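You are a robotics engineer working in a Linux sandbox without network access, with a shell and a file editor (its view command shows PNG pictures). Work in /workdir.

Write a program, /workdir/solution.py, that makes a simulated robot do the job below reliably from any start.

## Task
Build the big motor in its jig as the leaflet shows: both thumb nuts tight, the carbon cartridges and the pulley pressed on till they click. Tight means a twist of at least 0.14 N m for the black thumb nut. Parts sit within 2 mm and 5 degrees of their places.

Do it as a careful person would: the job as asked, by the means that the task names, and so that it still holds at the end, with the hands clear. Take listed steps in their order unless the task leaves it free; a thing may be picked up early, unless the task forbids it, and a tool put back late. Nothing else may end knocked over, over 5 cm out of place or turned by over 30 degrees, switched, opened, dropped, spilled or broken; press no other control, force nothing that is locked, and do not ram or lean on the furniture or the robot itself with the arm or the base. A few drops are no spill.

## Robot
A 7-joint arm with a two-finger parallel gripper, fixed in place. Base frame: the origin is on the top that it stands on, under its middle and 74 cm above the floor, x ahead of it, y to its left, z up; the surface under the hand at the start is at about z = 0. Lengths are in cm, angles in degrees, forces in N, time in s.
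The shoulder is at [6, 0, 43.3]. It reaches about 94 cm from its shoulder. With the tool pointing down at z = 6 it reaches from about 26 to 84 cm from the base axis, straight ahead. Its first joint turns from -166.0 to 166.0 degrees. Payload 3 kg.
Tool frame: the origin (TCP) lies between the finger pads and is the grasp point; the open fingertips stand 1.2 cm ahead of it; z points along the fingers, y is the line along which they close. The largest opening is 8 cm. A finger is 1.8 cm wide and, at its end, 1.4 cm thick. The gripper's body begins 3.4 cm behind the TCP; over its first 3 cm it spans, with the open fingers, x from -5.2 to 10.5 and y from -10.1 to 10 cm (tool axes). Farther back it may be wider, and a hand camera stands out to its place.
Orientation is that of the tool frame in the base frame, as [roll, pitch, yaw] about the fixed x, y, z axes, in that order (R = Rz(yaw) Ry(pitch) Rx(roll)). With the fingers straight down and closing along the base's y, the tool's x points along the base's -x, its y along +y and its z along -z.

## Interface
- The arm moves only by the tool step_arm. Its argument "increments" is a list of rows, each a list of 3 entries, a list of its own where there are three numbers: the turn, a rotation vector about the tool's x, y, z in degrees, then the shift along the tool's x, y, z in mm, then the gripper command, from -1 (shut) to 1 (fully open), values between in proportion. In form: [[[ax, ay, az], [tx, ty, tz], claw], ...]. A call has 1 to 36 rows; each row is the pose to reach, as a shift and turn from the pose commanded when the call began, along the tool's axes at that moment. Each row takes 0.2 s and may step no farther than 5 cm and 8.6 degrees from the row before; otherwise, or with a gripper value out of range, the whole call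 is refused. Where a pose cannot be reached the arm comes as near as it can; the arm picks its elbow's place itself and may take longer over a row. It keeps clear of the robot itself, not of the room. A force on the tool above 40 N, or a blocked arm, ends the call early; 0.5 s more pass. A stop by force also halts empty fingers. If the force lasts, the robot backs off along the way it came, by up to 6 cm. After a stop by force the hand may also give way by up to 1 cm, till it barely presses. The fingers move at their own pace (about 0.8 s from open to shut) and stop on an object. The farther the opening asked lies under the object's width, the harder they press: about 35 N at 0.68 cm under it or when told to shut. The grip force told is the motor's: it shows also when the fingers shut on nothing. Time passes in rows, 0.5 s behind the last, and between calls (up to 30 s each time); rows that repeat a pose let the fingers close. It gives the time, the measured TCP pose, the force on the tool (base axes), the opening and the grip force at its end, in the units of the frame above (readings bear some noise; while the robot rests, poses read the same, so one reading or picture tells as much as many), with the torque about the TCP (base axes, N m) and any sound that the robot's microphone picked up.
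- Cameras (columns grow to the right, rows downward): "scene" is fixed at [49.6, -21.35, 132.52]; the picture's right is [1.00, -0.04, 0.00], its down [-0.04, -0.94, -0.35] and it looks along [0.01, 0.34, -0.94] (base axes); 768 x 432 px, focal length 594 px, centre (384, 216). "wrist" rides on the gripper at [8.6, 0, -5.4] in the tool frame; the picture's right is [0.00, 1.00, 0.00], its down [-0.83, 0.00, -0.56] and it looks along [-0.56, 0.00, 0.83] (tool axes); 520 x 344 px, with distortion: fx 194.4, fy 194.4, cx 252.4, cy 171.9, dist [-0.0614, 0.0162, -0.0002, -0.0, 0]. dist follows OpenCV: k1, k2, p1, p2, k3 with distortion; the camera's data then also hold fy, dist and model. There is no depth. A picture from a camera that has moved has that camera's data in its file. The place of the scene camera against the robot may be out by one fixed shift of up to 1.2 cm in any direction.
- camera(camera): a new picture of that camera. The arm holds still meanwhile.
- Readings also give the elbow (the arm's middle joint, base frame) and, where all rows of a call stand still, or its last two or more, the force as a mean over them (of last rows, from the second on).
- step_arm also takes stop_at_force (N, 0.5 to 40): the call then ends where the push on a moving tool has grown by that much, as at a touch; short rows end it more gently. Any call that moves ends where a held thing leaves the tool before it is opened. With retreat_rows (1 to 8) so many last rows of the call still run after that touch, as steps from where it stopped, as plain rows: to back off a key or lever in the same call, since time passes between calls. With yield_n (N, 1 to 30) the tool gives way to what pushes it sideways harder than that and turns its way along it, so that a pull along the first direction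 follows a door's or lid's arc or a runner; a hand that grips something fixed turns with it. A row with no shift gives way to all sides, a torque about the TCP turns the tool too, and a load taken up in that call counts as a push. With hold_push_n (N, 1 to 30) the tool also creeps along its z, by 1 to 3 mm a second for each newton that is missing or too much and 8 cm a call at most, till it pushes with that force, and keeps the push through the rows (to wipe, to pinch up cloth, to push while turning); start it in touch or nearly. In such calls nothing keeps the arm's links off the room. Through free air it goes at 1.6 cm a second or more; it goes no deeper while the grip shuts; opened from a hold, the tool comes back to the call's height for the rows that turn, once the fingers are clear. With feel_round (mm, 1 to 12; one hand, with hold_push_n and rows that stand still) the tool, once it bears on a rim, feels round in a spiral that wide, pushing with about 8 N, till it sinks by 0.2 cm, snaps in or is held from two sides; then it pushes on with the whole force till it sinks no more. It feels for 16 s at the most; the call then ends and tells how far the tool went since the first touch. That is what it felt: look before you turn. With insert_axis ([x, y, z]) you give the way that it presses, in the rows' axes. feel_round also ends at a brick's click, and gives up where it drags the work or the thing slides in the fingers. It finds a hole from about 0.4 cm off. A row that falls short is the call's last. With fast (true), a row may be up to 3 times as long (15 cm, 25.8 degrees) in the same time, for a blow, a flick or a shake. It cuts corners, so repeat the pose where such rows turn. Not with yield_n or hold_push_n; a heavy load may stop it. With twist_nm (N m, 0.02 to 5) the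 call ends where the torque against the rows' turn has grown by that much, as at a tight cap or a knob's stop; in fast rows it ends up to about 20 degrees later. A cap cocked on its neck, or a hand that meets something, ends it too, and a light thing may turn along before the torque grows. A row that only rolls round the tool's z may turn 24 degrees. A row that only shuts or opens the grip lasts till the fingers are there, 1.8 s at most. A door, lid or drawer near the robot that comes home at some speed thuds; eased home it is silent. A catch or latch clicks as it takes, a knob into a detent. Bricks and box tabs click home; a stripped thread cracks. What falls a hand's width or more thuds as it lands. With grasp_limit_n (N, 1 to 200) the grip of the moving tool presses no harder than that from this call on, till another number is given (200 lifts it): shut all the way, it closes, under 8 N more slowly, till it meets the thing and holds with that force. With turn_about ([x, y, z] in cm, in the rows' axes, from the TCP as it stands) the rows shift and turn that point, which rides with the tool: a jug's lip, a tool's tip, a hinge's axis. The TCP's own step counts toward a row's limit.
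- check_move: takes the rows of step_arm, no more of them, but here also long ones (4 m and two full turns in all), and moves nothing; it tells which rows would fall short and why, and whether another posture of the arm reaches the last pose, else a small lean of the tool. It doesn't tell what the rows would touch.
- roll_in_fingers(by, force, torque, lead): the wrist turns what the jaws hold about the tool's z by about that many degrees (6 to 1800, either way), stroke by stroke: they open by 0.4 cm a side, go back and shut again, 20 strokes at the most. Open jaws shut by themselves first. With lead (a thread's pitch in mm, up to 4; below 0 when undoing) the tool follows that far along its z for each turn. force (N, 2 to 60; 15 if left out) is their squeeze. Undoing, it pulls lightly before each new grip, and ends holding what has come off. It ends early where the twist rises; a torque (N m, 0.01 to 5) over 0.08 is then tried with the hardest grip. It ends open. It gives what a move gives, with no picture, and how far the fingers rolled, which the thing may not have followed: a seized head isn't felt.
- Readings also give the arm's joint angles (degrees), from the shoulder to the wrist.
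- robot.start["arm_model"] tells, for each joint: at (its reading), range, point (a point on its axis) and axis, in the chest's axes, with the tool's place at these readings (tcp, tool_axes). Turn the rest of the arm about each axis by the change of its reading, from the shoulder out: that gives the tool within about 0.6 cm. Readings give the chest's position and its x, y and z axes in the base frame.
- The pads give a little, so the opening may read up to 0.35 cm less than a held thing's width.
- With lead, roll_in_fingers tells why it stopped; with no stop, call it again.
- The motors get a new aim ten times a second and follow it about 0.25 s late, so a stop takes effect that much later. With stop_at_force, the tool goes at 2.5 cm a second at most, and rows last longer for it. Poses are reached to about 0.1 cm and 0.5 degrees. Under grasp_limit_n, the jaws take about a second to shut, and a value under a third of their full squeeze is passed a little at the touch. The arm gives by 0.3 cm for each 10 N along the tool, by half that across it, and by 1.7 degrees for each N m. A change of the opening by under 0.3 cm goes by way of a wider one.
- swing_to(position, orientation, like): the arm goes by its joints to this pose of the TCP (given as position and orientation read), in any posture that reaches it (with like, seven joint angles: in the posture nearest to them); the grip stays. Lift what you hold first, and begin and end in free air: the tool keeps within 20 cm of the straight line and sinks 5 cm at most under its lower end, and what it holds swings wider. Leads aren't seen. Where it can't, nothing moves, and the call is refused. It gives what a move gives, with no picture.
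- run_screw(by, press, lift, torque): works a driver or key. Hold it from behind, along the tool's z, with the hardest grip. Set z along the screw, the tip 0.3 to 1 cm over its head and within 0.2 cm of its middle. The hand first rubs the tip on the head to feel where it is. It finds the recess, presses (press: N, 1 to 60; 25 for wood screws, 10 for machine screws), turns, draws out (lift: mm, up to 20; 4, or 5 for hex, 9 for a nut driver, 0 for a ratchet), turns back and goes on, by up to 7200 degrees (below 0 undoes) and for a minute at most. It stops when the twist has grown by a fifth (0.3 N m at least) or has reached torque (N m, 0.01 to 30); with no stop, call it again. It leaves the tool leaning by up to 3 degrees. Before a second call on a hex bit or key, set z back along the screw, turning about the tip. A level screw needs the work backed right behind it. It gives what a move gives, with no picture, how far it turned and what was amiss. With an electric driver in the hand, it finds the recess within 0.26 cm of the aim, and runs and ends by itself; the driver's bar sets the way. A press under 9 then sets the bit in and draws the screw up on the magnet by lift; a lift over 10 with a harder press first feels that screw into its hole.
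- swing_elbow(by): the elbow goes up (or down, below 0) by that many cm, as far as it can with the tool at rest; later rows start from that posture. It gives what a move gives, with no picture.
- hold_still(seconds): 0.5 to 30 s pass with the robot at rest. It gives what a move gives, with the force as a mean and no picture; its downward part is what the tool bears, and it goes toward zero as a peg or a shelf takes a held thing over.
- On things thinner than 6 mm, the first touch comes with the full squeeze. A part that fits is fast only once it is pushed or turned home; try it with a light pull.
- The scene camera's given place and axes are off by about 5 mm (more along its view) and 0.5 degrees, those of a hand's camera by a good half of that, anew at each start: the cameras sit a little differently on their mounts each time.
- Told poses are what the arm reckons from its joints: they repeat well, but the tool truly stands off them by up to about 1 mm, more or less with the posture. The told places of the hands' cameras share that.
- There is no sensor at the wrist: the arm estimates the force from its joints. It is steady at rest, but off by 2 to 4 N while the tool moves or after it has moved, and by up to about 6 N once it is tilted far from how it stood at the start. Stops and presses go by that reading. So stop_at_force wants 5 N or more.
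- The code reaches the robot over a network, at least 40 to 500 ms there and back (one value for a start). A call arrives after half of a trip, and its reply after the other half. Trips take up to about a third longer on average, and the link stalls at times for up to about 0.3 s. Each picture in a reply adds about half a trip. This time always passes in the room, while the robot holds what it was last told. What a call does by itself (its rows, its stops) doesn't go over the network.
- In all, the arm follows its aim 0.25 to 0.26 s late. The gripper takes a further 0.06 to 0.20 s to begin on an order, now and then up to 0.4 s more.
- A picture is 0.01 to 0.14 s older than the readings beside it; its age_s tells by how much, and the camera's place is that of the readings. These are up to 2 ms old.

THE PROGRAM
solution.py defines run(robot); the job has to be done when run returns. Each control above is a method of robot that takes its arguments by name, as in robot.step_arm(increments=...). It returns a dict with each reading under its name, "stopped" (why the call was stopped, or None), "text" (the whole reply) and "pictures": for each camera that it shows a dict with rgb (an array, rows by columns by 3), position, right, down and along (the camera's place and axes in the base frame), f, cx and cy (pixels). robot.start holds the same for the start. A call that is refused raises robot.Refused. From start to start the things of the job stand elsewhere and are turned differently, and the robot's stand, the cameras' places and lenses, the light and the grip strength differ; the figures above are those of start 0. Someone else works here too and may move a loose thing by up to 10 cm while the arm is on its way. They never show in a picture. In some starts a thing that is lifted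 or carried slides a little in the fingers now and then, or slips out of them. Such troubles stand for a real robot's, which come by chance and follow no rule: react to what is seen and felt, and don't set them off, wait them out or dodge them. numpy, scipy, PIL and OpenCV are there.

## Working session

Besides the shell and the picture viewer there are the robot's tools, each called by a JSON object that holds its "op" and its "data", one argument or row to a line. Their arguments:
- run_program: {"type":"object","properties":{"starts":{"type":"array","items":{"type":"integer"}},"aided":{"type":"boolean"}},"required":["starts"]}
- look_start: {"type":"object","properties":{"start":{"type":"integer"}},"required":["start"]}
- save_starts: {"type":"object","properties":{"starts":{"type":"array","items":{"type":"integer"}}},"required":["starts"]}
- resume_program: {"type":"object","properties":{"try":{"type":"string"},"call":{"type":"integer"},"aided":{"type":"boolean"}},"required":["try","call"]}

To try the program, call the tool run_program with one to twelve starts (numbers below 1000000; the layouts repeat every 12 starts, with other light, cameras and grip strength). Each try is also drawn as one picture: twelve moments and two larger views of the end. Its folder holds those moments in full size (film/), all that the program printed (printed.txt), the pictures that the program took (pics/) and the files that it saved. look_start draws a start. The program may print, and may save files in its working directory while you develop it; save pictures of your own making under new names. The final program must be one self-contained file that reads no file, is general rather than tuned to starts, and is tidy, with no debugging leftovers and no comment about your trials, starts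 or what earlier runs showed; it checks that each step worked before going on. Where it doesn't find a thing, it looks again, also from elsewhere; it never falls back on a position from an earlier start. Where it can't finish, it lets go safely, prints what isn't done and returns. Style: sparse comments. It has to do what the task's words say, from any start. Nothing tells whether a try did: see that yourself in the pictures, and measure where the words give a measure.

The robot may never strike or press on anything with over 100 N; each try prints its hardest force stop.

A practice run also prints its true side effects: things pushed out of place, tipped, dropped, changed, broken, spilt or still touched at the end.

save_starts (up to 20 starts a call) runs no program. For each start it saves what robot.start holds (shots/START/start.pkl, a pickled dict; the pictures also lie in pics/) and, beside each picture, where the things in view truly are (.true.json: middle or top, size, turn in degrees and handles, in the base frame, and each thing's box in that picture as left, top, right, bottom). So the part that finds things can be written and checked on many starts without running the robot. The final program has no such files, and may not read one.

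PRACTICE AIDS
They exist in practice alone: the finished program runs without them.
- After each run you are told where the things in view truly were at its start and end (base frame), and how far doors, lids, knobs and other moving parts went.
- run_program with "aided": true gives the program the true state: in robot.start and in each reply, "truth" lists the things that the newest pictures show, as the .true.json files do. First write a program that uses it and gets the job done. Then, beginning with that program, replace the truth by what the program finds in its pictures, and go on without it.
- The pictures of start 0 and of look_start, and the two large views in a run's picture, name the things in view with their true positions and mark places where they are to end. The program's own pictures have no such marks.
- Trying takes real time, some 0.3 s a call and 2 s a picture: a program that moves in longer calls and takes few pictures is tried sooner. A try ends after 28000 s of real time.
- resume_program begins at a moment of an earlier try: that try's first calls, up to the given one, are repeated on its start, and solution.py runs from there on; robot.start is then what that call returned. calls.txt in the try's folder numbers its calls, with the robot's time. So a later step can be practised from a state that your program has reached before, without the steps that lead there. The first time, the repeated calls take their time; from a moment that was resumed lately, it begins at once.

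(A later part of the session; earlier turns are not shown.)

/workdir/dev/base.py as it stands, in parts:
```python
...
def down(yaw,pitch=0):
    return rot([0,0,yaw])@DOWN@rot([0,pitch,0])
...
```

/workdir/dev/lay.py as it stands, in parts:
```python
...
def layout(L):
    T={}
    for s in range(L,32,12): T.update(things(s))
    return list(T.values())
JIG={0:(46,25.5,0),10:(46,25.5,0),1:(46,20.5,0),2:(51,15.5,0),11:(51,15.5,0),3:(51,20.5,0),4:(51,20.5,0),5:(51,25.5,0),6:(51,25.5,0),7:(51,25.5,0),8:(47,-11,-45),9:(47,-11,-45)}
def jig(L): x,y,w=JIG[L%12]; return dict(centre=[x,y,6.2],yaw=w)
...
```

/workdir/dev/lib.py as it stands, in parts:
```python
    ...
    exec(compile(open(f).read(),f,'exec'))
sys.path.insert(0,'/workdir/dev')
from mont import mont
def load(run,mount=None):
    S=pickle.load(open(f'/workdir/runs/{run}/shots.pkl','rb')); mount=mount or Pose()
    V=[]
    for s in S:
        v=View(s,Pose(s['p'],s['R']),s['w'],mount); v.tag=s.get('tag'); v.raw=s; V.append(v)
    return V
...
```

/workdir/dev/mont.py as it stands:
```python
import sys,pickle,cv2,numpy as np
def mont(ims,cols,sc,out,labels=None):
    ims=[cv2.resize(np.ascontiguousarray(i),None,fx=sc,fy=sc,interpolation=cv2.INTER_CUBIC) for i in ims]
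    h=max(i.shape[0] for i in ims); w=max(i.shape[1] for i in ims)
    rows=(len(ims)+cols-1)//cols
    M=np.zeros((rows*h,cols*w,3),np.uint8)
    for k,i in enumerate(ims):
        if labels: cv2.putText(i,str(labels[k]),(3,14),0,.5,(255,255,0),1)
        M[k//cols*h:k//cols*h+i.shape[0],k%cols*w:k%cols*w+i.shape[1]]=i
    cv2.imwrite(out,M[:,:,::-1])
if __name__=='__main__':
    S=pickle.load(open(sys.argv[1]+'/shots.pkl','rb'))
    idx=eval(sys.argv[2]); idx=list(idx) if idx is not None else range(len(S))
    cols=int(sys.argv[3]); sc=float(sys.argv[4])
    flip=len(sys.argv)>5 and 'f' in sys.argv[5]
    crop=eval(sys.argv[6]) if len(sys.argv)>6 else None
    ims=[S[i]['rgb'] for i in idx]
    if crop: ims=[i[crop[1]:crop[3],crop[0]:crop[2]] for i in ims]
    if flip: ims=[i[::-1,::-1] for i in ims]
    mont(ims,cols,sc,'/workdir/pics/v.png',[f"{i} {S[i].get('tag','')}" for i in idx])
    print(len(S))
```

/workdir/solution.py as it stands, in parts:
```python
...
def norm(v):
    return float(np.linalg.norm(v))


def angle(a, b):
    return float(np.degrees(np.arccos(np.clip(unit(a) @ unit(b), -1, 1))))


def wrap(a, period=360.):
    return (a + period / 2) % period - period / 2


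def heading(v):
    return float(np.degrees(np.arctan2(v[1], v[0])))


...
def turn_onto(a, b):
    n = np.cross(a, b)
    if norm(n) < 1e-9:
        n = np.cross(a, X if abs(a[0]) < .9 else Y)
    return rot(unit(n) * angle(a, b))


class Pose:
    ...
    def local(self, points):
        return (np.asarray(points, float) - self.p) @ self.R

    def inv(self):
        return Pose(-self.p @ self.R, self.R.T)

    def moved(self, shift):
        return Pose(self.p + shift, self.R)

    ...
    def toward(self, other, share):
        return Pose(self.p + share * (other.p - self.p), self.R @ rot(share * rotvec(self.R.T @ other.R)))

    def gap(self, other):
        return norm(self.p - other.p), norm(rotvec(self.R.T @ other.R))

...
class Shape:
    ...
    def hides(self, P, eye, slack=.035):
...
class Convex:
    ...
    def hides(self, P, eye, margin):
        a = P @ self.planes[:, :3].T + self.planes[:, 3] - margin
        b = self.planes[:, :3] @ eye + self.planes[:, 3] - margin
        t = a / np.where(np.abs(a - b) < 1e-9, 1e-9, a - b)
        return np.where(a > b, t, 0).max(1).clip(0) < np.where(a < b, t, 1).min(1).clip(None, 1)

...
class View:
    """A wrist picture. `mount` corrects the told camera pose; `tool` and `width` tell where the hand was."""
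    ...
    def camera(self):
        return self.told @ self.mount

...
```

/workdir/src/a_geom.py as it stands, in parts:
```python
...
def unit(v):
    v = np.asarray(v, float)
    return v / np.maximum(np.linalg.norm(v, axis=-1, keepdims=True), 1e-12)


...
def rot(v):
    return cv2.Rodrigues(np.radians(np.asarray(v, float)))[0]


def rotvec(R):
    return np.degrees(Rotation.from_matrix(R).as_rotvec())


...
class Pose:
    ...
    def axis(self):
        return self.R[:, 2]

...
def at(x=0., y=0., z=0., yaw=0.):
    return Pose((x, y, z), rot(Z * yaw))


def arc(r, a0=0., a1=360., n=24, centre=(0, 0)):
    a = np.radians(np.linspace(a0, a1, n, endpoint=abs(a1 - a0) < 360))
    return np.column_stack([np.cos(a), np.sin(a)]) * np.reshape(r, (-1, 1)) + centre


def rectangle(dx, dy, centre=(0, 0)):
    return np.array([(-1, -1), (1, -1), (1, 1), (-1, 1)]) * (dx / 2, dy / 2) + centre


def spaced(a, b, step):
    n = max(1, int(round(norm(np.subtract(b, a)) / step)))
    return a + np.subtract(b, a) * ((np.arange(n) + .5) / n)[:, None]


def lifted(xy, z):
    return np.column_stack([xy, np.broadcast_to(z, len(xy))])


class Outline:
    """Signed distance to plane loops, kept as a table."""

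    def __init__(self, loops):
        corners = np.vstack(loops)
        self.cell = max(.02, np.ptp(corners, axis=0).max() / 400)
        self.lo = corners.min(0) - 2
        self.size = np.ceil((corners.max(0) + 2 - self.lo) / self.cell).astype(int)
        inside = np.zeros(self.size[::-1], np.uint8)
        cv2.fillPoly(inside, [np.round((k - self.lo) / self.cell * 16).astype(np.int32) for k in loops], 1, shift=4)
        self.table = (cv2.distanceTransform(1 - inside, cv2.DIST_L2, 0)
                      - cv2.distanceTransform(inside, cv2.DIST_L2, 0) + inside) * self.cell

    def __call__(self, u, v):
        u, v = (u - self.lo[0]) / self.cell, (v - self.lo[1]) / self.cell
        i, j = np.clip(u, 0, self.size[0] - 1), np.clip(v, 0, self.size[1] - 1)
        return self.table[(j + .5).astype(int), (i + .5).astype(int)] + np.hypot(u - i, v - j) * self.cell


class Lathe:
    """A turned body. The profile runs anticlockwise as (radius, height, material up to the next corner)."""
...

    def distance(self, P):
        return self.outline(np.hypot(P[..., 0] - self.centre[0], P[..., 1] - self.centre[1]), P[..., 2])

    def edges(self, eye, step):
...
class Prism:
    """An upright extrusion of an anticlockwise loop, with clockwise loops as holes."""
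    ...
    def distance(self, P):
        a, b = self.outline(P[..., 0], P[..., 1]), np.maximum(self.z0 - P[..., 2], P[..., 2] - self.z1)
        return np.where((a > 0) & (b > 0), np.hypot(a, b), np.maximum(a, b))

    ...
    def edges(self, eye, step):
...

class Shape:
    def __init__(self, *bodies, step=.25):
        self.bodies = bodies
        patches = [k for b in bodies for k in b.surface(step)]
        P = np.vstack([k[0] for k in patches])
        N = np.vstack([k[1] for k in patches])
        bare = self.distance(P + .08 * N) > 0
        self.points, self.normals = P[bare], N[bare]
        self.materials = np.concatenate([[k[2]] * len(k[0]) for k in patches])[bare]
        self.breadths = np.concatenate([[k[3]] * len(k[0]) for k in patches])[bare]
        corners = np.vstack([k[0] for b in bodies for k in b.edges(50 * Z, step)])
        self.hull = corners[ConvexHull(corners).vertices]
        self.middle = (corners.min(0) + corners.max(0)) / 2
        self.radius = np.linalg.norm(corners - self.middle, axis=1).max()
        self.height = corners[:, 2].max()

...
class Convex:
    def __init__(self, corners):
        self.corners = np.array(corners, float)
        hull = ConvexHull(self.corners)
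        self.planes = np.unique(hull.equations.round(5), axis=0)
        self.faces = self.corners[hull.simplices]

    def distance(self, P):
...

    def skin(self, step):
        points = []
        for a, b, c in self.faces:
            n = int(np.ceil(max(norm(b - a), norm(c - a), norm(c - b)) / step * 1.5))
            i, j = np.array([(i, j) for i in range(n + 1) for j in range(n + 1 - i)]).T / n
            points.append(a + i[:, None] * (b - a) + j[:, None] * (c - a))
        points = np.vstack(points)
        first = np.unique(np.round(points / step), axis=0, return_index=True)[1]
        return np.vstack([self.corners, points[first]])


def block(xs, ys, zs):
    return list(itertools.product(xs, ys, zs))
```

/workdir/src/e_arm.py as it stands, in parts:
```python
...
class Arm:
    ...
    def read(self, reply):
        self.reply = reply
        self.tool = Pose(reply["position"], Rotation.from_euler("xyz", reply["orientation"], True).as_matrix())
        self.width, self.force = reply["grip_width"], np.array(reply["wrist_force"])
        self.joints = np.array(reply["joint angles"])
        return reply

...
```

View /workdir/pics/v.png

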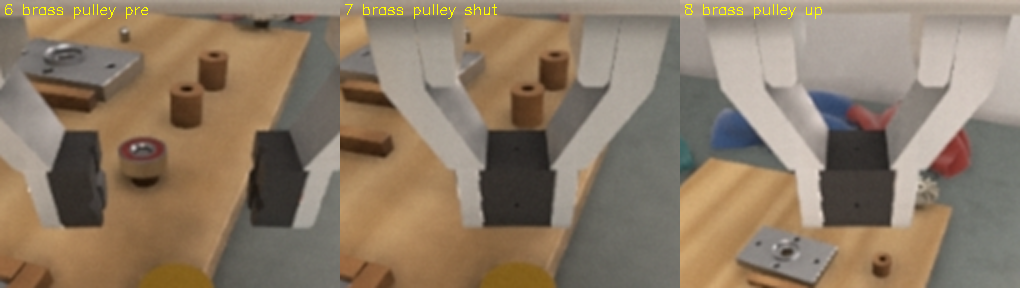

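```bash
cd /workdir && cat > src/b_models.py <<'E'


# ---------------------------------------------------------------- the hand

FINGER = [Convex(block((-.9, .9), (0, 1.45), (-.6, 1.2))),
          Convex(block((-.95, .95), (.7, 1.5), (-.55,)) + block((-1.05, 1.05), (1.6, 2.65), (-2.3,))),
          Convex(block((-1.05, 1.05), (1., 2.65), (-2.2, -3.5)))]
PALM = Convex(block((-1.45, 1.45), (-9.2, 9.2), (-3.4,)) + block((-1.8, 1.8), (-10.1, 10.1), (-4.1,))
              + block((-2.6, 2.6), (-9.6, 9.6), (-9.6,)))
BODY = [PALM,
        Convex(block((-5.3, -2.7), (-1.7, 1.7), (-4.45, -9.))),
        Convex([(x, y, -d) for x, d in ((7.5, 6.3), (10.1, 4.8), (11.4, 6.9), (8.8, 8.4)) for y in (-1.3, 1.3)]),
        Convex([(x, y, -d) for x, d in ((2., 8.), (8., 6.4), (8.8, 8.4), (2., 9.6)) for y in (-.6, .6)]),
        Convex(np.vstack([lifted(arc(r, n=8), z) for r, z in ((4.8, -9.5), (6.5, -13.), (6.5, -27.))]))]
FINGER_CORNERS, BODY_CORNERS = (np.vstack([k.corners for k in pieces]) for pieces in (FINGER, BODY))


def finger_corners(width):
    one = FINGER_CORNERS + Y * width / 2
    return np.vstack([one, one * (1, -1, 1)])


def finger_distance(Q, width):
    Q = np.column_stack([Q[:, 0], np.abs(Q[:, 1]) - width / 2, Q[:, 2]])
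    return min(piece.distance(Q).min(initial=9) for piece in FINGER)


def body_distance(Q):
    return min(piece.distance(Q).min(initial=9) for piece in BODY)


# ---------------------------------------------------------------- the parts

def hole(r, x=0., y=0.):
    return arc(r, 360, 0, 20, (x, y))


def sector(inner, outer, middle, half):
    return np.vstack([arc(outer, middle - half, middle + half, 14), arc(inner, middle + half, middle - half, 14)])


def turned(material, *corners, centre=(0, 0)):
    return Lathe([k if len(k) == 3 else (*k, material) for k in corners], centre)


def post(material, r, z0, z1, centre, bore=0., floor=0.):
    top = [(bore, z1), (bore, floor), (0, floor)] if bore else [(0, z1)]
    return turned(material, (0, z0), (r, z0), (r, z1), *top, centre=centre)


class Hold:
    """The pads close along `closing` on a part that is `width` thick along the line from a to b."""

    def __init__(self, a, b, width, closing=Y, cost=0.):
        self.a, self.b = (np.array(k, float) if np.ndim(k) else k * Z for k in (a, b))
        self.width, self.closing, self.cost = width, np.array(closing, float), cost


class Kind:
    """`turns` equal looks per turn (0: round). `rests` are the part's axes as it may lie, upright first."""

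    def __init__(self, name, shape, holds, rests, turns=0, reversible=False, squeeze=15.):
        self.name, self.shape, self.holds, self.turns = name, shape, holds, turns
        self.reversible, self.squeeze = reversible, squeeze
        self.rests = [np.eye(3)] + [rot(k) for k in rests]

    def resting(self, R, xy, floor):
        return Pose((*(xy - (R @ self.shape.middle)[:2]), floor - (self.shape.hull @ R[2]).min()), R)

    def stances(self, pose, step=15):
        """The poses in which the part fills the same space."""
        if not self.turns and abs(pose.axis[2]) < .97:
            side = unit(np.cross(Z, pose.axis))
            pose = Pose(pose.p, np.column_stack([np.cross(side, pose.axis), side, pose.axis]))
        poses = [pose] + [pose @ Pose(Z * self.shape.height, rot(Y * 180))] * self.reversible
        return [k @ at(yaw=a) for k in poses for a in range(0, 360, 360 // self.turns if self.turns else step)]


def pole_kind(colour):
    holds = [Hold((*(1.82 * u), 0), (*(1.82 * u), 4.2), .77, (*u, 0), cost)
             for u, cost in zip(arc(1, 65, 115, 3), (1.5, 0, 1.5))]
    holds.append(Hold((0, 1.28, 0), (0, 1.28, 4.2), 3.58, X, 1.))
    rests = [X * 90, X * -90, rotvec(rot(X * 90) @ rot(Z * 105))]
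    return Kind(colour + " pole piece", Shape(Prism(sector(1.69, 2.2, 90, 54.5), 0, 4.2, colour)), holds, rests,
                turns=1, reversible=True)


SIDE, OVER = Y * 90, Y * 180
BEARING = Kind("ball bearing", Shape(turned(
    "steel", (.42, .1), (.52, 0), (.62, 0, "red"), (.93, 0), (1.1, 0), (1.1, .7), (.93, .7, "red"), (.62, .7),
    (.52, .7), (.42, .6))), [Hold(0, .7, 2.2)], [SIDE], reversible=True)
BLUE_POLE, RED_POLE = pole_kind("blue"), pole_kind("red")
ARMATURE = Kind("armature", Shape(turned(
    "steel", (0, 0), (.29, 0), (.4, .12), (.4, 2.3, "mixed"), (1.52, 2.3, "mixed"), (1.52, 5., "mixed"),
    (.7, 5., "mixed"), (.7, 5.4, "mixed"), (2.26, 5.4, "copper"), (2.26, 5.7, "copper"), (.88, 5.7, "black"),
    (.88, 5.9, "black"), (.4, 5.9), (.4, 10.78), (.29, 10.9), (0, 10.9))),
    [Hold(6.6, 10.9, .8)], [Y * 77, Y * 110], squeeze=30.)
SPACER = Kind("brass spacer", Shape(turned(
    "brass", (.43, .1), (.52, 0), (.65, 0), (.65, 1.6), (.52, 1.6), (.43, 1.5))),
    [Hold(0, 1.6, 1.3)], [SIDE], reversible=True)
HOUSING = Kind("motor housing", Shape(turned("steel", (2.45, 0), (2.65, 0), (2.65, 6), (2.45, 6)), step=.35),
               [Hold(0, 6, 5.3)], [SIDE], reversible=True, squeeze=25.)
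PLATE = Kind("end plate", Shape(
    Prism(rectangle(8.6, 5.4), 0, 1, "steel",
          [hole(.31, 3.3), hole(.31, -3.3), hole(.35, 0, 2.04), hole(.35, 0, -2.04), hole(1.22)]),
    turned("steel", (.68, 0), (1.33, 0), (1.33, 1.4), (1.12, 1.4), (1.12, 1), (.68, 1)), step=.35),
    [Hold(0, 1, 5.4), Hold((-4.3, 0, .5), (4.3, 0, .5), 5.4, cost=3.)], [OVER, SIDE, X * 90], turns=2, squeeze=25.)
NUT = Kind("thumb nut", Shape(turned(
    "black", (.26, 0), (.65, 0), (.65, .4), (1.05, .4), (1.05, 1.4), (.26, 1.4))), [Hold(.4, 1.4, 2.1)], [OVER, SIDE])
CARTRIDGE = Kind("carbon cartridge", Shape(turned(
    "black", (0, 0), (.15, 0), (.28, .15), (.28, .5, "brass"), (.32, .5, "brass"), (.32, 1.6), (.6, 1.6), (.6, 3),
    (.28, 3, "brass"), (0, 3)), step=.2), [Hold(1.6, 3, 1.2)], [SIDE, Y * 78, OVER])
IMPELLER = Kind("impeller", Shape(
    turned("white", (.42, 0), (.68, 0), (.68, .9), (2.15, .9), (2.15, 1.05), (.72, 1.05), (.72, 1.8), (.42, 1.8)),
    filled=turned("white", (.42, 1), (2.15, 1), (2.15, 1.8), (.42, 1.8))),
    [Hold(.9, 1.8, 4.25)], [OVER, Y * 32, SIDE])
PULLEY = Kind("pulley", Shape(turned(
    "brass", (0, .9), (.42, .9), (.42, 0), (1.2, 0), (1.2, .45), (.95, .7), (1.2, .95), (1.2, 1.4), (0, 1.4))),
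    [Hold(0, 1.4, 2.4)], [OVER, SIDE])
KIT = {BEARING: 2, BLUE_POLE: 1, RED_POLE: 1, ARMATURE: 1, SPACER: 1, HOUSING: 1, PLATE: 1, NUT: 2, CARTRIDGE: 2,
       IMPELLER: 1, PULLEY: 1}


# ---------------------------------------------------------------- the jig, about the motor's axis at table level

BOARD_TOP, ROD_X, ROD_TOP = 1.8, 3.3, 10.6
BOARD = Convex(block((-36, 36), (-9, 23), (-1, BOARD_TOP)))
LEAFLET = Convex(block((-33, 20), (24.5, 48), (0,)) + block((-33, 20), (39.3, 48), (27,)))
STAND = Convex(block((-21, 14.6), (-12.6, 22.6), (6.8, 10.2)))
SLOTS = [sector(1.61, 2.24, a, 58) for a in (90, 270)]
BELL = Shape(
    Prism(rectangle(8.4, 5.6), BOARD_TOP, 2.4, "steel", [hole(.63)]),
    Prism(rectangle(4, .13, (0, 2.735)), 2.35, 2.42, "red"), Prism(rectangle(4, .13, (0, -2.735)), 2.35, 2.42, "blue"),
    Prism(arc(2.4, n=48), 2.4, 3.3, "steel", [k[::-1] for k in SLOTS] + [arc(1.24, 360, 0, 36)]),
    Prism(SLOTS[0], 2.8, 2.9, "red"), Prism(SLOTS[1], 2.8, 2.9, "blue"),
    turned("steel", (.43, BOARD_TOP), (1.39, BOARD_TOP), (1.39, 3.2), (1.15, 3.2), (1.15, 2.95), (.43, 2.95)),
    *[turned("steel", (0, 2.4), (.21, 2.4), (.21, 9.3), (.25, 9.3), (.25, 10.5), (.15, ROD_TOP), (0, ROD_TOP),
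             centre=(x, 0)) for x in (-ROD_X, ROD_X)], step=.3)
PEGS, CUP, SOCKETS = [(-12.5, -4.5), (12.5, -4.5)], (-13.5, 3.), [(18.6, -4.5), (23.6, -4.5)]
PEG_SHOULDER = 2.6
FIXTURES = [(Shape(body), at(*xy)) for body, places in (
    (Prism(rectangle(10.7, 7.8), BOARD_TOP, 2.6, "wood", [rectangle(8.6, 5.8)[::-1]]), [(0, 0)]),
    (turned("steel", (0, BOARD_TOP), (.5, BOARD_TOP), (.5, 2.6), (.33, 2.6), (.33, 3.25), (0, 3.25)), PEGS),
    (post("wood", 2., BOARD_TOP, 5.2, (0, 0), 1.55, BOARD_TOP + .1), [CUP]),
    (Prism(rectangle(.8, 6), BOARD_TOP, 3., "wood"), [(13, 4), (18, 4)]),
    (post("wood", .85, BOARD_TOP, 3.6, (0, 0), .35, BOARD_TOP + .1), SOCKETS),
    (post("steel", .35, BOARD_TOP, 2.6, (0, 0)), [(-28.5, 4), (28.5, 4)])) for xy in places]
E
python3 - <<'E'
s=open('/workdir/src/a_geom.py').read()
s=s.replace('''class Shape:
    def __init__(self, *bodies, step=.25):
        self.bodies = bodies
''','''class Shape:
    """Bodies joined into one. `filled` adds room that is taken up by details with no edges to go by."""

    def __init__(self, *bodies, step=.25, filled=None):
        self.bodies, self.filled = bodies, filled
''')
s=s.replace('''        corners = np.vstack([k[0] for b in bodies for k in b.edges(50 * Z, step)])
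''','''        corners = np.vstack([k[0] for b in bodies + (filled,) if b for k in b.edges(50 * Z, step)])
        self.cloud = np.vstack([thinned(corners, .2), thinned(self.points, .7)])
''')
s=s.replace('''    def distance(self, P):
        return np.min([b.distance(P) for b in self.bodies], 0)
''','''    def distance(self, P):
        return np.min([b.distance(P) for b in self.bodies + (self.filled,) if b], 0)
''')
s=s.replace('''class Outline:''','''def thinned(P, cell):
    return P[np.unique(np.round(P / cell), axis=0, return_index=True)[1]]


class Outline:''')
a=s.index("    def skin(self, step):"); b=s.index("def block(")
s=s[:a]+'''    def rims(self, step):
        on = np.abs(self.corners @ self.planes[:, :3].T + self.planes[:, 3]) < 1e-3
        pairs = itertools.combinations(range(len(on)), 2)
        return np.vstack([spaced(*self.corners[[i, j]], step) for i, j in pairs if (on[i] & on[j]).sum() > 1])


'''+s[b:]
s=s.replace('''        hull = ConvexHull(self.corners)
        self.planes = np.unique(hull.equations.round(5), axis=0)
        self.faces = self.corners[hull.simplices]
''','''        self.planes = np.unique(ConvexHull(self.corners).equations.round(5), axis=0)
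''')
open('/workdir/src/a_geom.py','w').write(s)
E
cd dev && time python3 -c "
from lib import *
for k in KIT: print(k.name,len(k.shape.points),len(k.shape.cloud),len(k.shape.hull),k.shape.middle.round(2),round(k.shape.radius,2))
print(len(BELL.cloud),[len(s.cloud) for s,p in FIXTURES],[len(p.planes) for p in BODY+FINGER])
"
```

```text
ball bearing 239 168 54 [0.   0.   0.35] 1.16
blue pole piece 614 211 50 [0.   1.59 2.1 ] 2.73
red pole piece 614 211 50 [0.   1.59 2.1 ] 2.73
armature 1508 494 190 [0.   0.   5.45] 5.46
brass spacer 206 79 32 [0.  0.  0.8] 1.03
motor housing 1637 536 94 [0. 0. 3.] 4.0
end plate 986 650 47 [0.  0.  0.7] 5.11
thumb nut 283 131 68 [0.  0.  0.7] 1.26
carbon cartridge 266 102 56 [ 0.  -0.   1.5] 1.62
impeller 430 329 125 [ 0.  -0.   0.9] 2.33
pulley 360 218 60 [0.  0.  0.7] 1.39
1107 [808, 49, 49, 327, 182, 182, 89, 89, 22, 22] [10, 6, 6, 6, 18, 6, 6, 6]
real	0m0.619s
user	0m0.694s
sys	0m0.070s
```

```bash
cd /workdir && cat > src/d_room.py <<'E'


# ---------------------------------------------------------------- what stands where

class Thing:
    def __init__(self, shape, pose, kind=None):
        self.shape, self.pose, self.kind, self.fitted = shape, pose, kind, False

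    @property
    def middle(self):
        return self.pose(self.shape.middle)


class Room:
    def __init__(self):
        self.jig, self.parts, self.fixed, self.held, self.solids = None, [], [], None, [(STAND, Pose())]

    def set_jig(self, jig):
        self.jig = jig
        self.fixed = [Thing(BELL, jig)] + [Thing(shape, jig @ pose) for shape, pose in FIXTURES]
        self.solids = [(STAND, Pose()), (LEAFLET, jig)]

    def things(self, *without):
        return [k for k in self.fixed + self.parts if k is not self.held and k not in without]

    def floor(self, P, margin=0.):
        """Height of the board or the table under these points."""
        if self.jig is None:
            return np.full(np.shape(P)[:-1], BOARD_TOP)
        inside = BOARD.distance(self.jig.local(P) * (1, 1, 0)) < margin
        return self.jig.p[2] + BOARD_TOP * inside

    def in_the_way(self, eye, point, radius, *without):
        """The things that may hide something of a ball at this point."""
        ray, found = unit(eye - point), []
        for thing in self.things(*without):
            along = max(0., (thing.middle - point) @ ray)
            if norm(thing.middle - point - along * ray) < radius + thing.shape.radius:
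                found.append(thing)
        return found


class Obstacles:
    """All that the hand could touch near a place, for quick tests."""
    RIMS = {k: k.rims(.7) for k in (BOARD, STAND, LEAFLET)}

    def __init__(self, room, near, reach=20., without=(), extra=()):
        self.room = room
        clouds = [k.pose(k.shape.cloud) for k in room.things(*without) + list(extra)]
        clouds += [pose(self.RIMS[solid]) for solid, pose in room.solids]
        edge = room.jig(self.RIMS[BOARD]) if room.jig else np.zeros((0, 3))
        self.cloud, self.edge = (P[np.linalg.norm((P - near)[:, :2], axis=1) < reach] for P in (np.vstack(clouds), edge))

    def ground(self, tool, width):
        corners, Q = tool(np.vstack([finger_corners(width), BODY_CORNERS])), tool.local(self.edge)
        return min((corners[:, 2] - self.room.floor(corners, .1)).min(), finger_distance(Q, width), body_distance(Q))

    def gaps(self, tool, width, sweep=(Z * 0,)):
        """How far the fingers and the hand's body keep off, with the hand shifted by each of `sweep`."""
        sweep = np.array(sweep)[:, None]
        Q = tool.local(self.cloud - sweep).reshape(-1, 3)
        Q = Q[Q[:, 2] < 3]
        tips = finger_distance(Q[(np.abs(Q[:, 0]) < 3) & (Q[:, 2] > -5)], width)
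        body = body_distance(Q[Q[:, 2] < -1.4])
        corners = (tool(np.vstack([finger_corners(width), BODY_CORNERS])) + sweep).reshape(-1, 3)
        return tips, min(body, *[solid.distance(pose.local(corners)).min() for solid, pose in self.room.solids])

    def room_for(self, shape, pose):
        Q = pose.local(self.cloud)
        return shape.distance(Q[np.linalg.norm(Q - shape.middle, axis=1) < shape.radius + 4]).min(initial=4.)
E
cat > src/e_arm.py <<'E'


# ---------------------------------------------------------------- the arm

DOWN = np.diag([-1., 1., -1.])
CEILING = 14.8


def pointing(yaw, pitch=0.):
    """Tool axes, fingers down. The camera looks toward `yaw`; a positive pitch raises the camera's side."""
    return rot(Z * yaw) @ DOWN @ rot(Y * pitch)


def floats(v):
    return [float(k) for k in v]


class Trouble(Exception):
    pass


class Kinematics:
    REST = np.array([0., 10., 0., 110., 0., 60., -45.])
    STRAIGHTEST = 30.

    def __init__(self, start):
        model, chest = start["arm_model"], np.array(start["chest position"])
        self.zero, self.range = np.array(model["at"]), np.array(model["range"])
        self.points, self.axes = np.array(model["point"]) + chest, unit(model["axis"])
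        self.tool = Pose(model["tcp"] + chest, Rotation.from_euler("xyz", start["orientation"], True).as_matrix())
        self.shoulder, self.solved = self.points[1], {}
        tool, points, _ = self.forward(np.r_[self.REST[:3], self.STRAIGHTEST, self.REST[4:]])
        wrist = tool.local(points[5])
        self.span, self.wrist_back, self.wrist_side = norm(points[5] - self.shoulder), -wrist[2], norm(wrist[:2])

    def forward(self, q):
        R, p, points, axes = np.eye(3), np.zeros(3), np.zeros((7, 3)), np.zeros((7, 3))
        for k in range(7):
            points[k], axes[k] = R @ self.points[k] + p, R @ self.axes[k]
            turn = rot(axes[k] * (q[k] - self.zero[k]))
            R, p = turn @ R, points[k] + turn @ (p - points[k])
        return Pose(p, R) @ self.tool, points, axes

    def slack(self, p, axis):
        """How much farther the arm could stretch with the tool at p."""
        arm = p - self.wrist_back * axis - self.shoulder
        along = np.sum(arm * axis, -1)
        return self.span - np.hypot(along, np.sqrt(np.sum(arm * arm, -1) - along ** 2) - self.wrist_side)

    def polar(self, pose):
        """Azimuth and radius about the shoulder, height, lean, and the twist within the last joint's span."""
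        out = pose.p - self.shoulder
        R = rot(Z * -heading(out)) @ pose.R
        lean = turn_onto(-Z, R[:, 2])
        twist = wrap(heading(-(lean.T @ R)[:, 0]) - 45) + 45
        return np.array([heading(out), norm(out[:2]), pose.p[2], *rotvec(lean)[:2], twist])

    def from_polar(self, v):
        turn = rot(Z * v[0])
        return Pose(self.shoulder * (1, 1, 0) + turn @ (v[1], 0, v[2]), turn @ rot((*v[3:5], 0)) @ pointing(v[5]))

    def solve(self, goal, margin=6.):
        key = (*np.round(goal.p), *np.round(goal.R[:, 1:] * 25).flat)
        if key not in self.solved:
            self.solved[key] = self.descend(goal, margin) if self.slack(goal.p, goal.axis) > 0 else None
        return self.solved[key]

    def descend(self, goal, margin):
        azimuth, *_, twist = self.polar(goal)
        q, ease = self.REST + [azimuth, 0, 0, 0, 0, 0, 45 - twist], np.array([1, 1, .5, 1, 1, 1, 1])
        lo, hi = self.range[:, 0] + margin, self.range[:, 1] - margin
        lo[3] = self.STRAIGHTEST
        for _ in range(30):
            q = np.clip(q, lo, hi)
            pose, points, axes = self.forward(q)
            error = np.r_[goal.p - pose.p, 20 * np.radians(rotvec(goal.R @ pose.R.T))]
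            if norm(error) < .1:
                return q
            J = np.vstack([np.cross(axes, pose.p - points).T, 20 * axes.T]) * ease
            for _ in range(2):
                step = J.T @ np.linalg.solve(J @ J.T + (1 + .5 * norm(error)) * np.eye(6), error)
                J = J * ~(((q <= lo) & (step < 0)) | ((q >= hi) & (step > 0)))
            step = np.degrees(step) * ease
            if np.abs(step).max() < .02:
                break
            q = q + step * min(1, 25 / np.abs(step).max())
        return None


class Arm:
    def __init__(self, robot, room):
        self.robot, self.room, self.kinematics, self.mount = robot, room, Kinematics(robot.start), Pose()
        self.read(robot.start)
        self.aim, self.opening, self.squeeze, self.in_hand = self.tool, self.width, 15., None
        self.lens = self.tool.inv() @ View(robot.start["pictures"]["wrist"], self.tool, self.width, self.mount).told

    def read(self, reply):
        self.reply = reply
        self.tool = Pose(reply["position"], Rotation.from_euler("xyz", reply["orientation"], True).as_matrix())
        self.width, self.force = reply["grip_width"], np.array(reply["wrist_force"])
        return reply

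    def row(self, pose):
        step = self.aim.inv() @ pose
        return [floats(rotvec(step.R)), floats(step.p * 10), float(np.clip(self.opening / 4 - 1, -1, 1))]

    def rows(self, poses, step=4., turn=8.):
        path, last = [], self.aim
        for pose in poses:
            far, round_ = last.gap(pose)
            rolls = far < 1e-3 and angle(last.axis, pose.axis) < .01
            n = max(1, int(np.ceil(max(far / step, round_ / (turn * (2.5 if rolls else 1))) - 1e-6)))
            path += [last.toward(pose, (k + 1) / n) for k in range(n)]
            last = pose
        return path

    def follow(self, poses, step=4., turn=8., hold=0, **options):
        """Go through the poses in rows; tells why the arm stopped short, or None."""
        path = self.rows(poses, step, turn) + [poses[-1]] * hold
        for k in range(0, len(path), 36):
            rows, begin = path[k:k + 36], self.aim
            reply = self.read(self.robot.step_arm(increments=[self.row(p) for p in rows],
                                                  grasp_limit_n=self.squeeze, **options))
            short = "out of reach" in reply["text"] and "out of reach"
            self.aim, way = rows[-1], rows[-1].p - begin.p
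            if "row's line" in reply["text"] and len(poses) == 1 and norm(way) > 1e-3:
                self.aim = begin.toward(rows[-1], (self.tool.p - begin.p) @ way / (way @ way))
            elif reply["stopped"] or short or "commanded pose" in reply["text"] or "hold_push_n" in options:
                self.aim = self.tool
            if reply["stopped"] or short:
                return reply["stopped"] or short
        return None

    def go(self, pose, **options):
        return self.follow([pose], **options)

    def shift(self, by, **options):
        return self.go(self.aim.moved(by), **options)

    def fingers(self, opening, squeeze=None):
        self.opening, self.squeeze = opening, squeeze or self.squeeze
        self.go(self.aim, hold=0 if opening else 2)

    def look(self):
        picture = self.robot.camera(camera="wrist")["pictures"]["wrist"]
        return View(picture, self.tool, self.width, self.mount)

    def overhead(self, pose, ceiling=CEILING):
        """The pose, raised until the hand and what it holds are above everything."""
        corners = [finger_corners(8), BODY_CORNERS] + ([self.in_hand(self.room.held.shape.hull)] if self.room.held else [])
        return pose.moved(Z * max(0., ceiling - pose(np.vstack(corners))[:, 2].min()))

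    def arch(self, begin, end):
        a, b = self.kinematics.polar(begin), self.kinematics.polar(end)
        sweep = np.radians(abs(b[0] - a[0])) * max(a[1], b[1])
        length, turn = np.hypot(sweep, norm(b[1:3] - a[1:3])), abs(b[0] - a[0] + b[5] - a[5]) + norm(b[3:5] - a[3:5])
        n = int(max(length / 4, turn / 7.5)) + 1
        bulge = min(max(0., 32 - (a[1] + b[1]) / 2), sweep / 2)
        return [self.kinematics.from_polar(a + s * (b - a) + np.eye(6)[1] * bulge * 4 * s * (1 - s))
                for s in np.arange(1, n + 1) / n]

    def leeway(self, path):
        middle = np.mean([k.p for k in path], 0)
        obstacles = Obstacles(self.room, middle, 20 + max(norm(k.p - middle) for k in path))
        width, held = max(self.width, self.opening), self.room.held
        gaps = [min(obstacles.ground(k, width), *obstacles.gaps(k, width)) for k in path]
        if held:
            poses = [k @ self.in_hand for k in path]
            corners = [k(held.shape.hull) for k in poses]
            gaps = np.min([gaps, [obstacles.room_for(held.shape, k) for k in poses],
                           [(k[:, 2] - self.room.floor(k, 1)).min() for k in corners]], 0)
        return np.array(gaps)

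    def route(self, goal):
        direct = self.arch(self.aim, goal)
        if self.aim.gap(goal)[0] < 15 and self.leeway(self.rows(direct, 1, 4)).min() > 1.8:
            return direct
        for ceiling in (CEILING, CEILING + 6, CEILING + 14):
            begin, end = self.overhead(self.aim, ceiling), self.overhead(goal, ceiling)
            above = [self.overhead(k, ceiling) for k in self.arch(begin, end)]
            if self.leeway(above).min() > 1:
                break
        return [begin] * (begin.gap(self.aim)[0] > .05) + above + [goal] * (end.gap(goal)[0] > 0)

    def travel(self, goal, hold=1):
        stop = self.follow(self.route(goal), step=4.8, turn=8.4, hold=hold)
        if stop or self.tool.gap(goal)[0] > .4 or self.tool.gap(goal)[1] > 2:
            raise Trouble(f"the arm didn't get there ({stop or 'fell short'})")

    def vantage(self, target, distance, yaw, pitch):
        """A free and reachable pose, as near to the wish as can be, from which the camera sees the target."""
        obstacles = Obstacles(self.room, target, 45)
        changes = itertools.product((0, 20, -20, 45, -45, 70, -70, 100, -100, 140, -140, 180), (0, 12, -15, -30, -45, -60),
                                    (0, 3, 6, 10))
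        for turn, tip, back in sorted(changes, key=lambda k: abs(k[0]) / 25 + abs(k[1]) / 12 + k[2] / 3):
            R = pointing(yaw + turn, pitch + tip)
            pose = Pose(target - R @ (self.lens.p + (distance + back) * self.lens.axis), R)
            if (self.kinematics.slack(pose.p, pose.axis) > 1 and obstacles.ground(pose, 8) > 2
                    and min(obstacles.gaps(pose, 8, Z * np.arange(0, 10, 2)[:, None])) > 1.5
                    and not STAND.hides(target[None], pose(self.lens.p), .5)[0]
                    and self.kinematics.solve(pose) is not None and self.reaches(pose)):
                return pose
        return None

    def reaches(self, pose):
        path = self.arch(self.aim, self.overhead(pose))
        rows = path[::-1][::max(4, len(path) // 8)][::-1] + [pose]
        return "fall short" not in self.robot.check_move(increments=[self.row(k) for k in rows])["text"]
E
cat > dev/devhead.py <<'E'


import pickle, time, traceback
SHOTS = []
def keep(v, tag='', **kw):
    c = v.told
    SHOTS.append(dict(rgb=v.rgb.astype(np.uint8), position=c.p, right=c.R[:, 0], down=c.R[:, 1], along=c.R[:, 2], f=v.focal[0], fy=v.focal[1],
                      cx=v.centre[0] + .5, cy=v.centre[1] + .5, dist=v.dist, p=v.tool.p, R=v.tool.R, w=v.width, tag=tag, mount=(v.mount.p, v.mount.R), **kw))
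    return v
def dump():
    pickle.dump(SHOTS, open('shots.pkl', 'wb'))
NAMES = {'ball bearing': BEARING, 'blue pole piece': BLUE_POLE, 'red pole piece': RED_POLE, 'armature': ARMATURE, 'brass spacer': SPACER,
         'steel motor housing': HOUSING, 'motor end plate': PLATE, 'black thumb nut': NUT, 'carbon cartridge': CARTRIDGE,
         'white impeller': IMPELLER, 'brass pulley': PULLEY}
def true_thing(t):
    k = NAMES[t['name']]
    R = rot(Z * t['yaw']) @ rot(Y * t['tilt'])
    return Thing(k.shape, Pose(np.array(t['centre']) - R @ k.shape.middle, R), k)
def true_room(room, L):
    x, y, w = TRUE_JIG[L]
    room.set_jig(at(x, y, 0, w))
    room.parts = [true_thing(t) for t in TRUE_LAYOUT[L] if t['name'] in NAMES]
E
python3 - <<'E'
import sys,json; sys.path.insert(0,'/workdir/dev')
from lay import *
out={}
for L in range(12):
    T=[]
    for t in layout(L):
        if not any(u['name']==t['name'] and np.linalg.norm(np.subtract(u['centre'],t['centre']))<1 for u in T): T.append({k:t[k] for k in ('name','centre','yaw','tilt')})
    out[L]=T; print(L,len([t for t in T if 'bell' not in t['name'] and 'board' not in t['name'] and 'leaf' not in t['name']]))
open('/workdir/dev/truth.py','w').write(f"\nTRUE_JIG={JIG}\nTRUE_LAYOUT={out}\n")
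E
cat > dev/mk.sh <<'E'
#!/bin/bash
cd /workdir; cat src/*.py dev/devhead.py dev/truth.py "$@" > solution.py; python3 -m py_compile solution.py && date
E
cat >> dev/lib.py <<'E'
for f in ('devhead','truth'): exec(compile(open(f'/workdir/dev/{f}.py').read(),f,'exec'))
E
cd dev; python3 -c "
from lib import *
st=pickle.load(open('../shots/0/start.pkl','rb')); K=Kinematics(st); print(K.shoulder,K.span,K.wrist_back,K.wrist_side, K.points, st.keys())
for pitch in (0,-10,-20,-30,-40):
    print(pitch,[(r,round(K.slack(np.array([6+r,0,3.5]),pointing(0,pitch)[:,2]),1),K.descend(Pose([6+r,0,3.5],pointing(0,pitch)),6) is not None) for r in range(77,87)])
p=Pose([50,20,10],pointing(100,20)); print(K.polar(p),K.from_polar(K.polar(p)).gap(p))
"
```

```text
0 14
1 14
2 14
3 14
4 14
5 14
6 14
7 14
8 14
9 14
10 14
11 14
[ 6.    0.   43.29] 71.90289330761362 20.70164758404111 8.79145489791373 [[ 6.    0.   43.29]
 [ 6.    0.   43.29]
 [ 0.89 -1.61 74.44]
 [ 8.49  1.26 75.83]
 [40.3  13.04 56.04]
 [40.3  13.04 56.04]
 [48.57 16.07 45.34]] dict_keys(['stopped', 'text', 't', 'position', 'orientation', 'wrist_force', 'ft_torque', 'grip_width', 'gripper_force', 'joint angles', 'elbow', 'chest position', 'chest axes', 'pictures', 'arm_model'])
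0 [(77, np.float64(1.1), True), (78, np.float64(0.1), True), (79, np.float64(-0.9), False), (80, np.float64(-1.8), False), (81, np.float64(-2.8), False), (82, np.float64(-3.8), False), (83, np.float64(-4.7), False), (84, np.float64(-5.7), False), (85, np.float64(-6.7), False), (86, np.float64(-7.6), False)]
-10 [(77, np.float64(3.9), True), (78, np.float64(2.9), True), (79, np.float64(2.0), True), (80, np.float64(1.0), True), (81, np.float64(0.0), True), (82, np.float64(-0.9), False), (83, np.float64(-1.9), False), (84, np.float64(-2.8), False), (85, np.float64(-3.8), False), (86, np.float64(-4.8), False)]
-20 [(77, np.float64(6.0), True), (78, np.float64(5.0), True), (79, np.float64(4.1), True), (80, np.float64(3.2), True), (81, np.float64(2.2), True), (82, np.float64(1.3), True), (83, np.float64(0.3), True), (84, np.float64(-0.6), False), (85, np.float64(-1.6), False), (86, np.float64(-2.5), False)]
-30 [(77, np.float64(7.3), True), (78, np.float64(6.4), True), (79, np.float64(5.5), True), (80, np.float64(4.5), True), (81, np.float64(3.6), True), (82, np.float64(2.7), True), (83, np.float64(1.8), True), (84, np.float64(0.8), True), (85, np.float64(-0.1), False), (86, np.float64(-1.0), False)]
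-40 [(77, np.float64(7.7), True), (78, np.float64(6.8), True), (79, np.float64(5.9), True), (80, np.float64(5.0), True), (81, np.float64(4.1), True), (82, np.float64(3.2), True), (83, np.float64(2.3), True), (84, np.float64(1.4), True), (85, np.float64(0.5), True), (86, np.float64(-0.4), False)]
[ 24.44395478  48.33218389  10.         -19.36784185   4.98865736
  75.55604522] (0.0, 8.292471597356327e-15)
```

```bash
cd /workdir && cat >> dev/devhead.py <<'E'
def which(robot):
    T = robot.start['truth']
    return max(range(12), key=lambda L: sum(any(u['name'] == t['name'] and norm(np.subtract(u['centre'], t['centre'])) < .5 for u in TRUE_LAYOUT[L]) for t in T))
E
cat > dev/e6.py <<'E'
def run(robot):
    try: go(robot)
    except Exception: traceback.print_exc()
    finally: dump()
def go(robot):
    room=Room(); a=Arm(robot,room); K=a.kinematics; L=which(robot); print('L',L)
    t0=time.process_time()
    for az in (-15,25):
        R=pointing(az,30); eye=K.shoulder*[1,1,0]+rot(Z*az)@[45,0,60]
        a.travel(Pose(eye-R@a.lens.p,R)); keep(a.look(),'over')
    true_room(room,L); J=room.jig
    def see(p,d,yaw,pitch,tag):
        g=a.vantage(np.array(p),d,yaw,pitch)
        if g is None: print('no vantage',tag); return
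        try: a.travel(g)
        except Trouble as e: print(tag,e,g.p,a.tool.p,a.reply['text'][:300])
        keep(a.look(),tag,truth=a.reply.get('truth'))
    for x,y in [(-27,-7),(-9,-7),(9,-7),(28,-7),(28,12),(9,12),(-9,12),(-27,12)]:
        see(J([x,y,1.8]),24,J.yaw+90,20,'survey')
    az=K.polar(J)[0]
    for yaw,pitch,d in ((150,25,18),(100,0,15),(50,30,20),(0,5,17),(-50,25,17),(-90,0,15)):
        see(J([0,0,4]),d,az+yaw,pitch,'bell')
    for t in sorted(room.parts,key=lambda t:t.middle[0]):
        az=K.polar(t.pose)[0]
        see(t.middle,17,az+70,22,t.kind.name)
        see(t.middle,14,az,5,t.kind.name)
    a.travel(a.overhead(a.aim))
    print(a.reply['t'],time.process_time()-t0)
E
dev/mk.sh dev/e6.py && cat > dev/fake.py <<'E'
"""kinematic stand-in, to catch slips in the code before a real run"""
import pickle,sys,numpy as np,json
from scipy.spatial.transform import Rotation as Ro
class Fake:
    class Refused(Exception): pass
    def __init__(s,n):
        s.start=pickle.load(open(f'/workdir/shots/{n}/start.pkl','rb'))
        s.start['truth']=json.load(open(f'/workdir/shots/{n}/pics/000_scene.true.json'))['things']
        s.p=np.array(s.start['position']); s.R=Ro.from_euler('xyz',s.start['orientation'],True).as_matrix(); s.t=0; s.w=8;s.calls=0
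        c=s.start['pictures']['wrist']; s.c={k:s.R.T@(np.array(c[k])-(s.p if k=='position' else 0)) for k in ('position','right','down','along')}
    def step_arm(s,increments,**k):
        assert len(increments)<=36
        la,lt=np.zeros(3),np.zeros(3)
        for a,t,g in increments:
            d=np.degrees((Ro.from_rotvec(la,True).inv()*Ro.from_rotvec(a,True)).as_rotvec())
            assert np.linalg.norm(np.subtract(t,lt))<=50 and (np.linalg.norm(d)<=8.6 or np.linalg.norm(d[:2])<.1 and abs(d[2])<=24); la,lt=a,t
        s.p=s.p+s.R@t/10; s.R=s.R@Ro.from_rotvec(a,True).as_matrix(); s.t+=.2*len(increments)+.7; s.w=4*(g+1); s.calls+=1
        return dict(s.start,position=s.p,orientation=Ro.from_matrix(s.R).as_euler('xyz',True),t=s.t,grip_width=s.w,text='')
    def check_move(s,increments): return dict(text='ok')
    def camera(s,camera):
        c=dict(s.start['pictures'][camera]); c.update({k:s.R@v+(s.p if k=='position' else 0) for k,v in s.c.items()}); return dict(pictures={camera:c})
if __name__=='__main__':
    import os; sys.path.insert(0,'/workdir'); os.chdir('/tmp'); import solution
    for n in eval(sys.argv[1]): solution.run(Fake(n))
E
python3 dev/fake.py "range(12)"
```

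```text
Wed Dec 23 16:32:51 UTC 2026
L 0
150.49999999999994 0.873790076
L 1
157.6 1.683123404
L 2
152.70000000000002 0.9331927879999999
L 3
160.29999999999998 0.956052175
L 4
155.90000000000003 0.8680454439999998
L 5
154.89999999999998 0.8551015980000001
L 6
155.29999999999998 0.8788592550000001
L 7
156.3 0.8575680479999992
L 8
158.1 0.8704595270000013
L 9
154.9 0.7943183079999994
L 10
156.49999999999997 0.8080404829999992
L 11
154.9 0.7808015299999997
```

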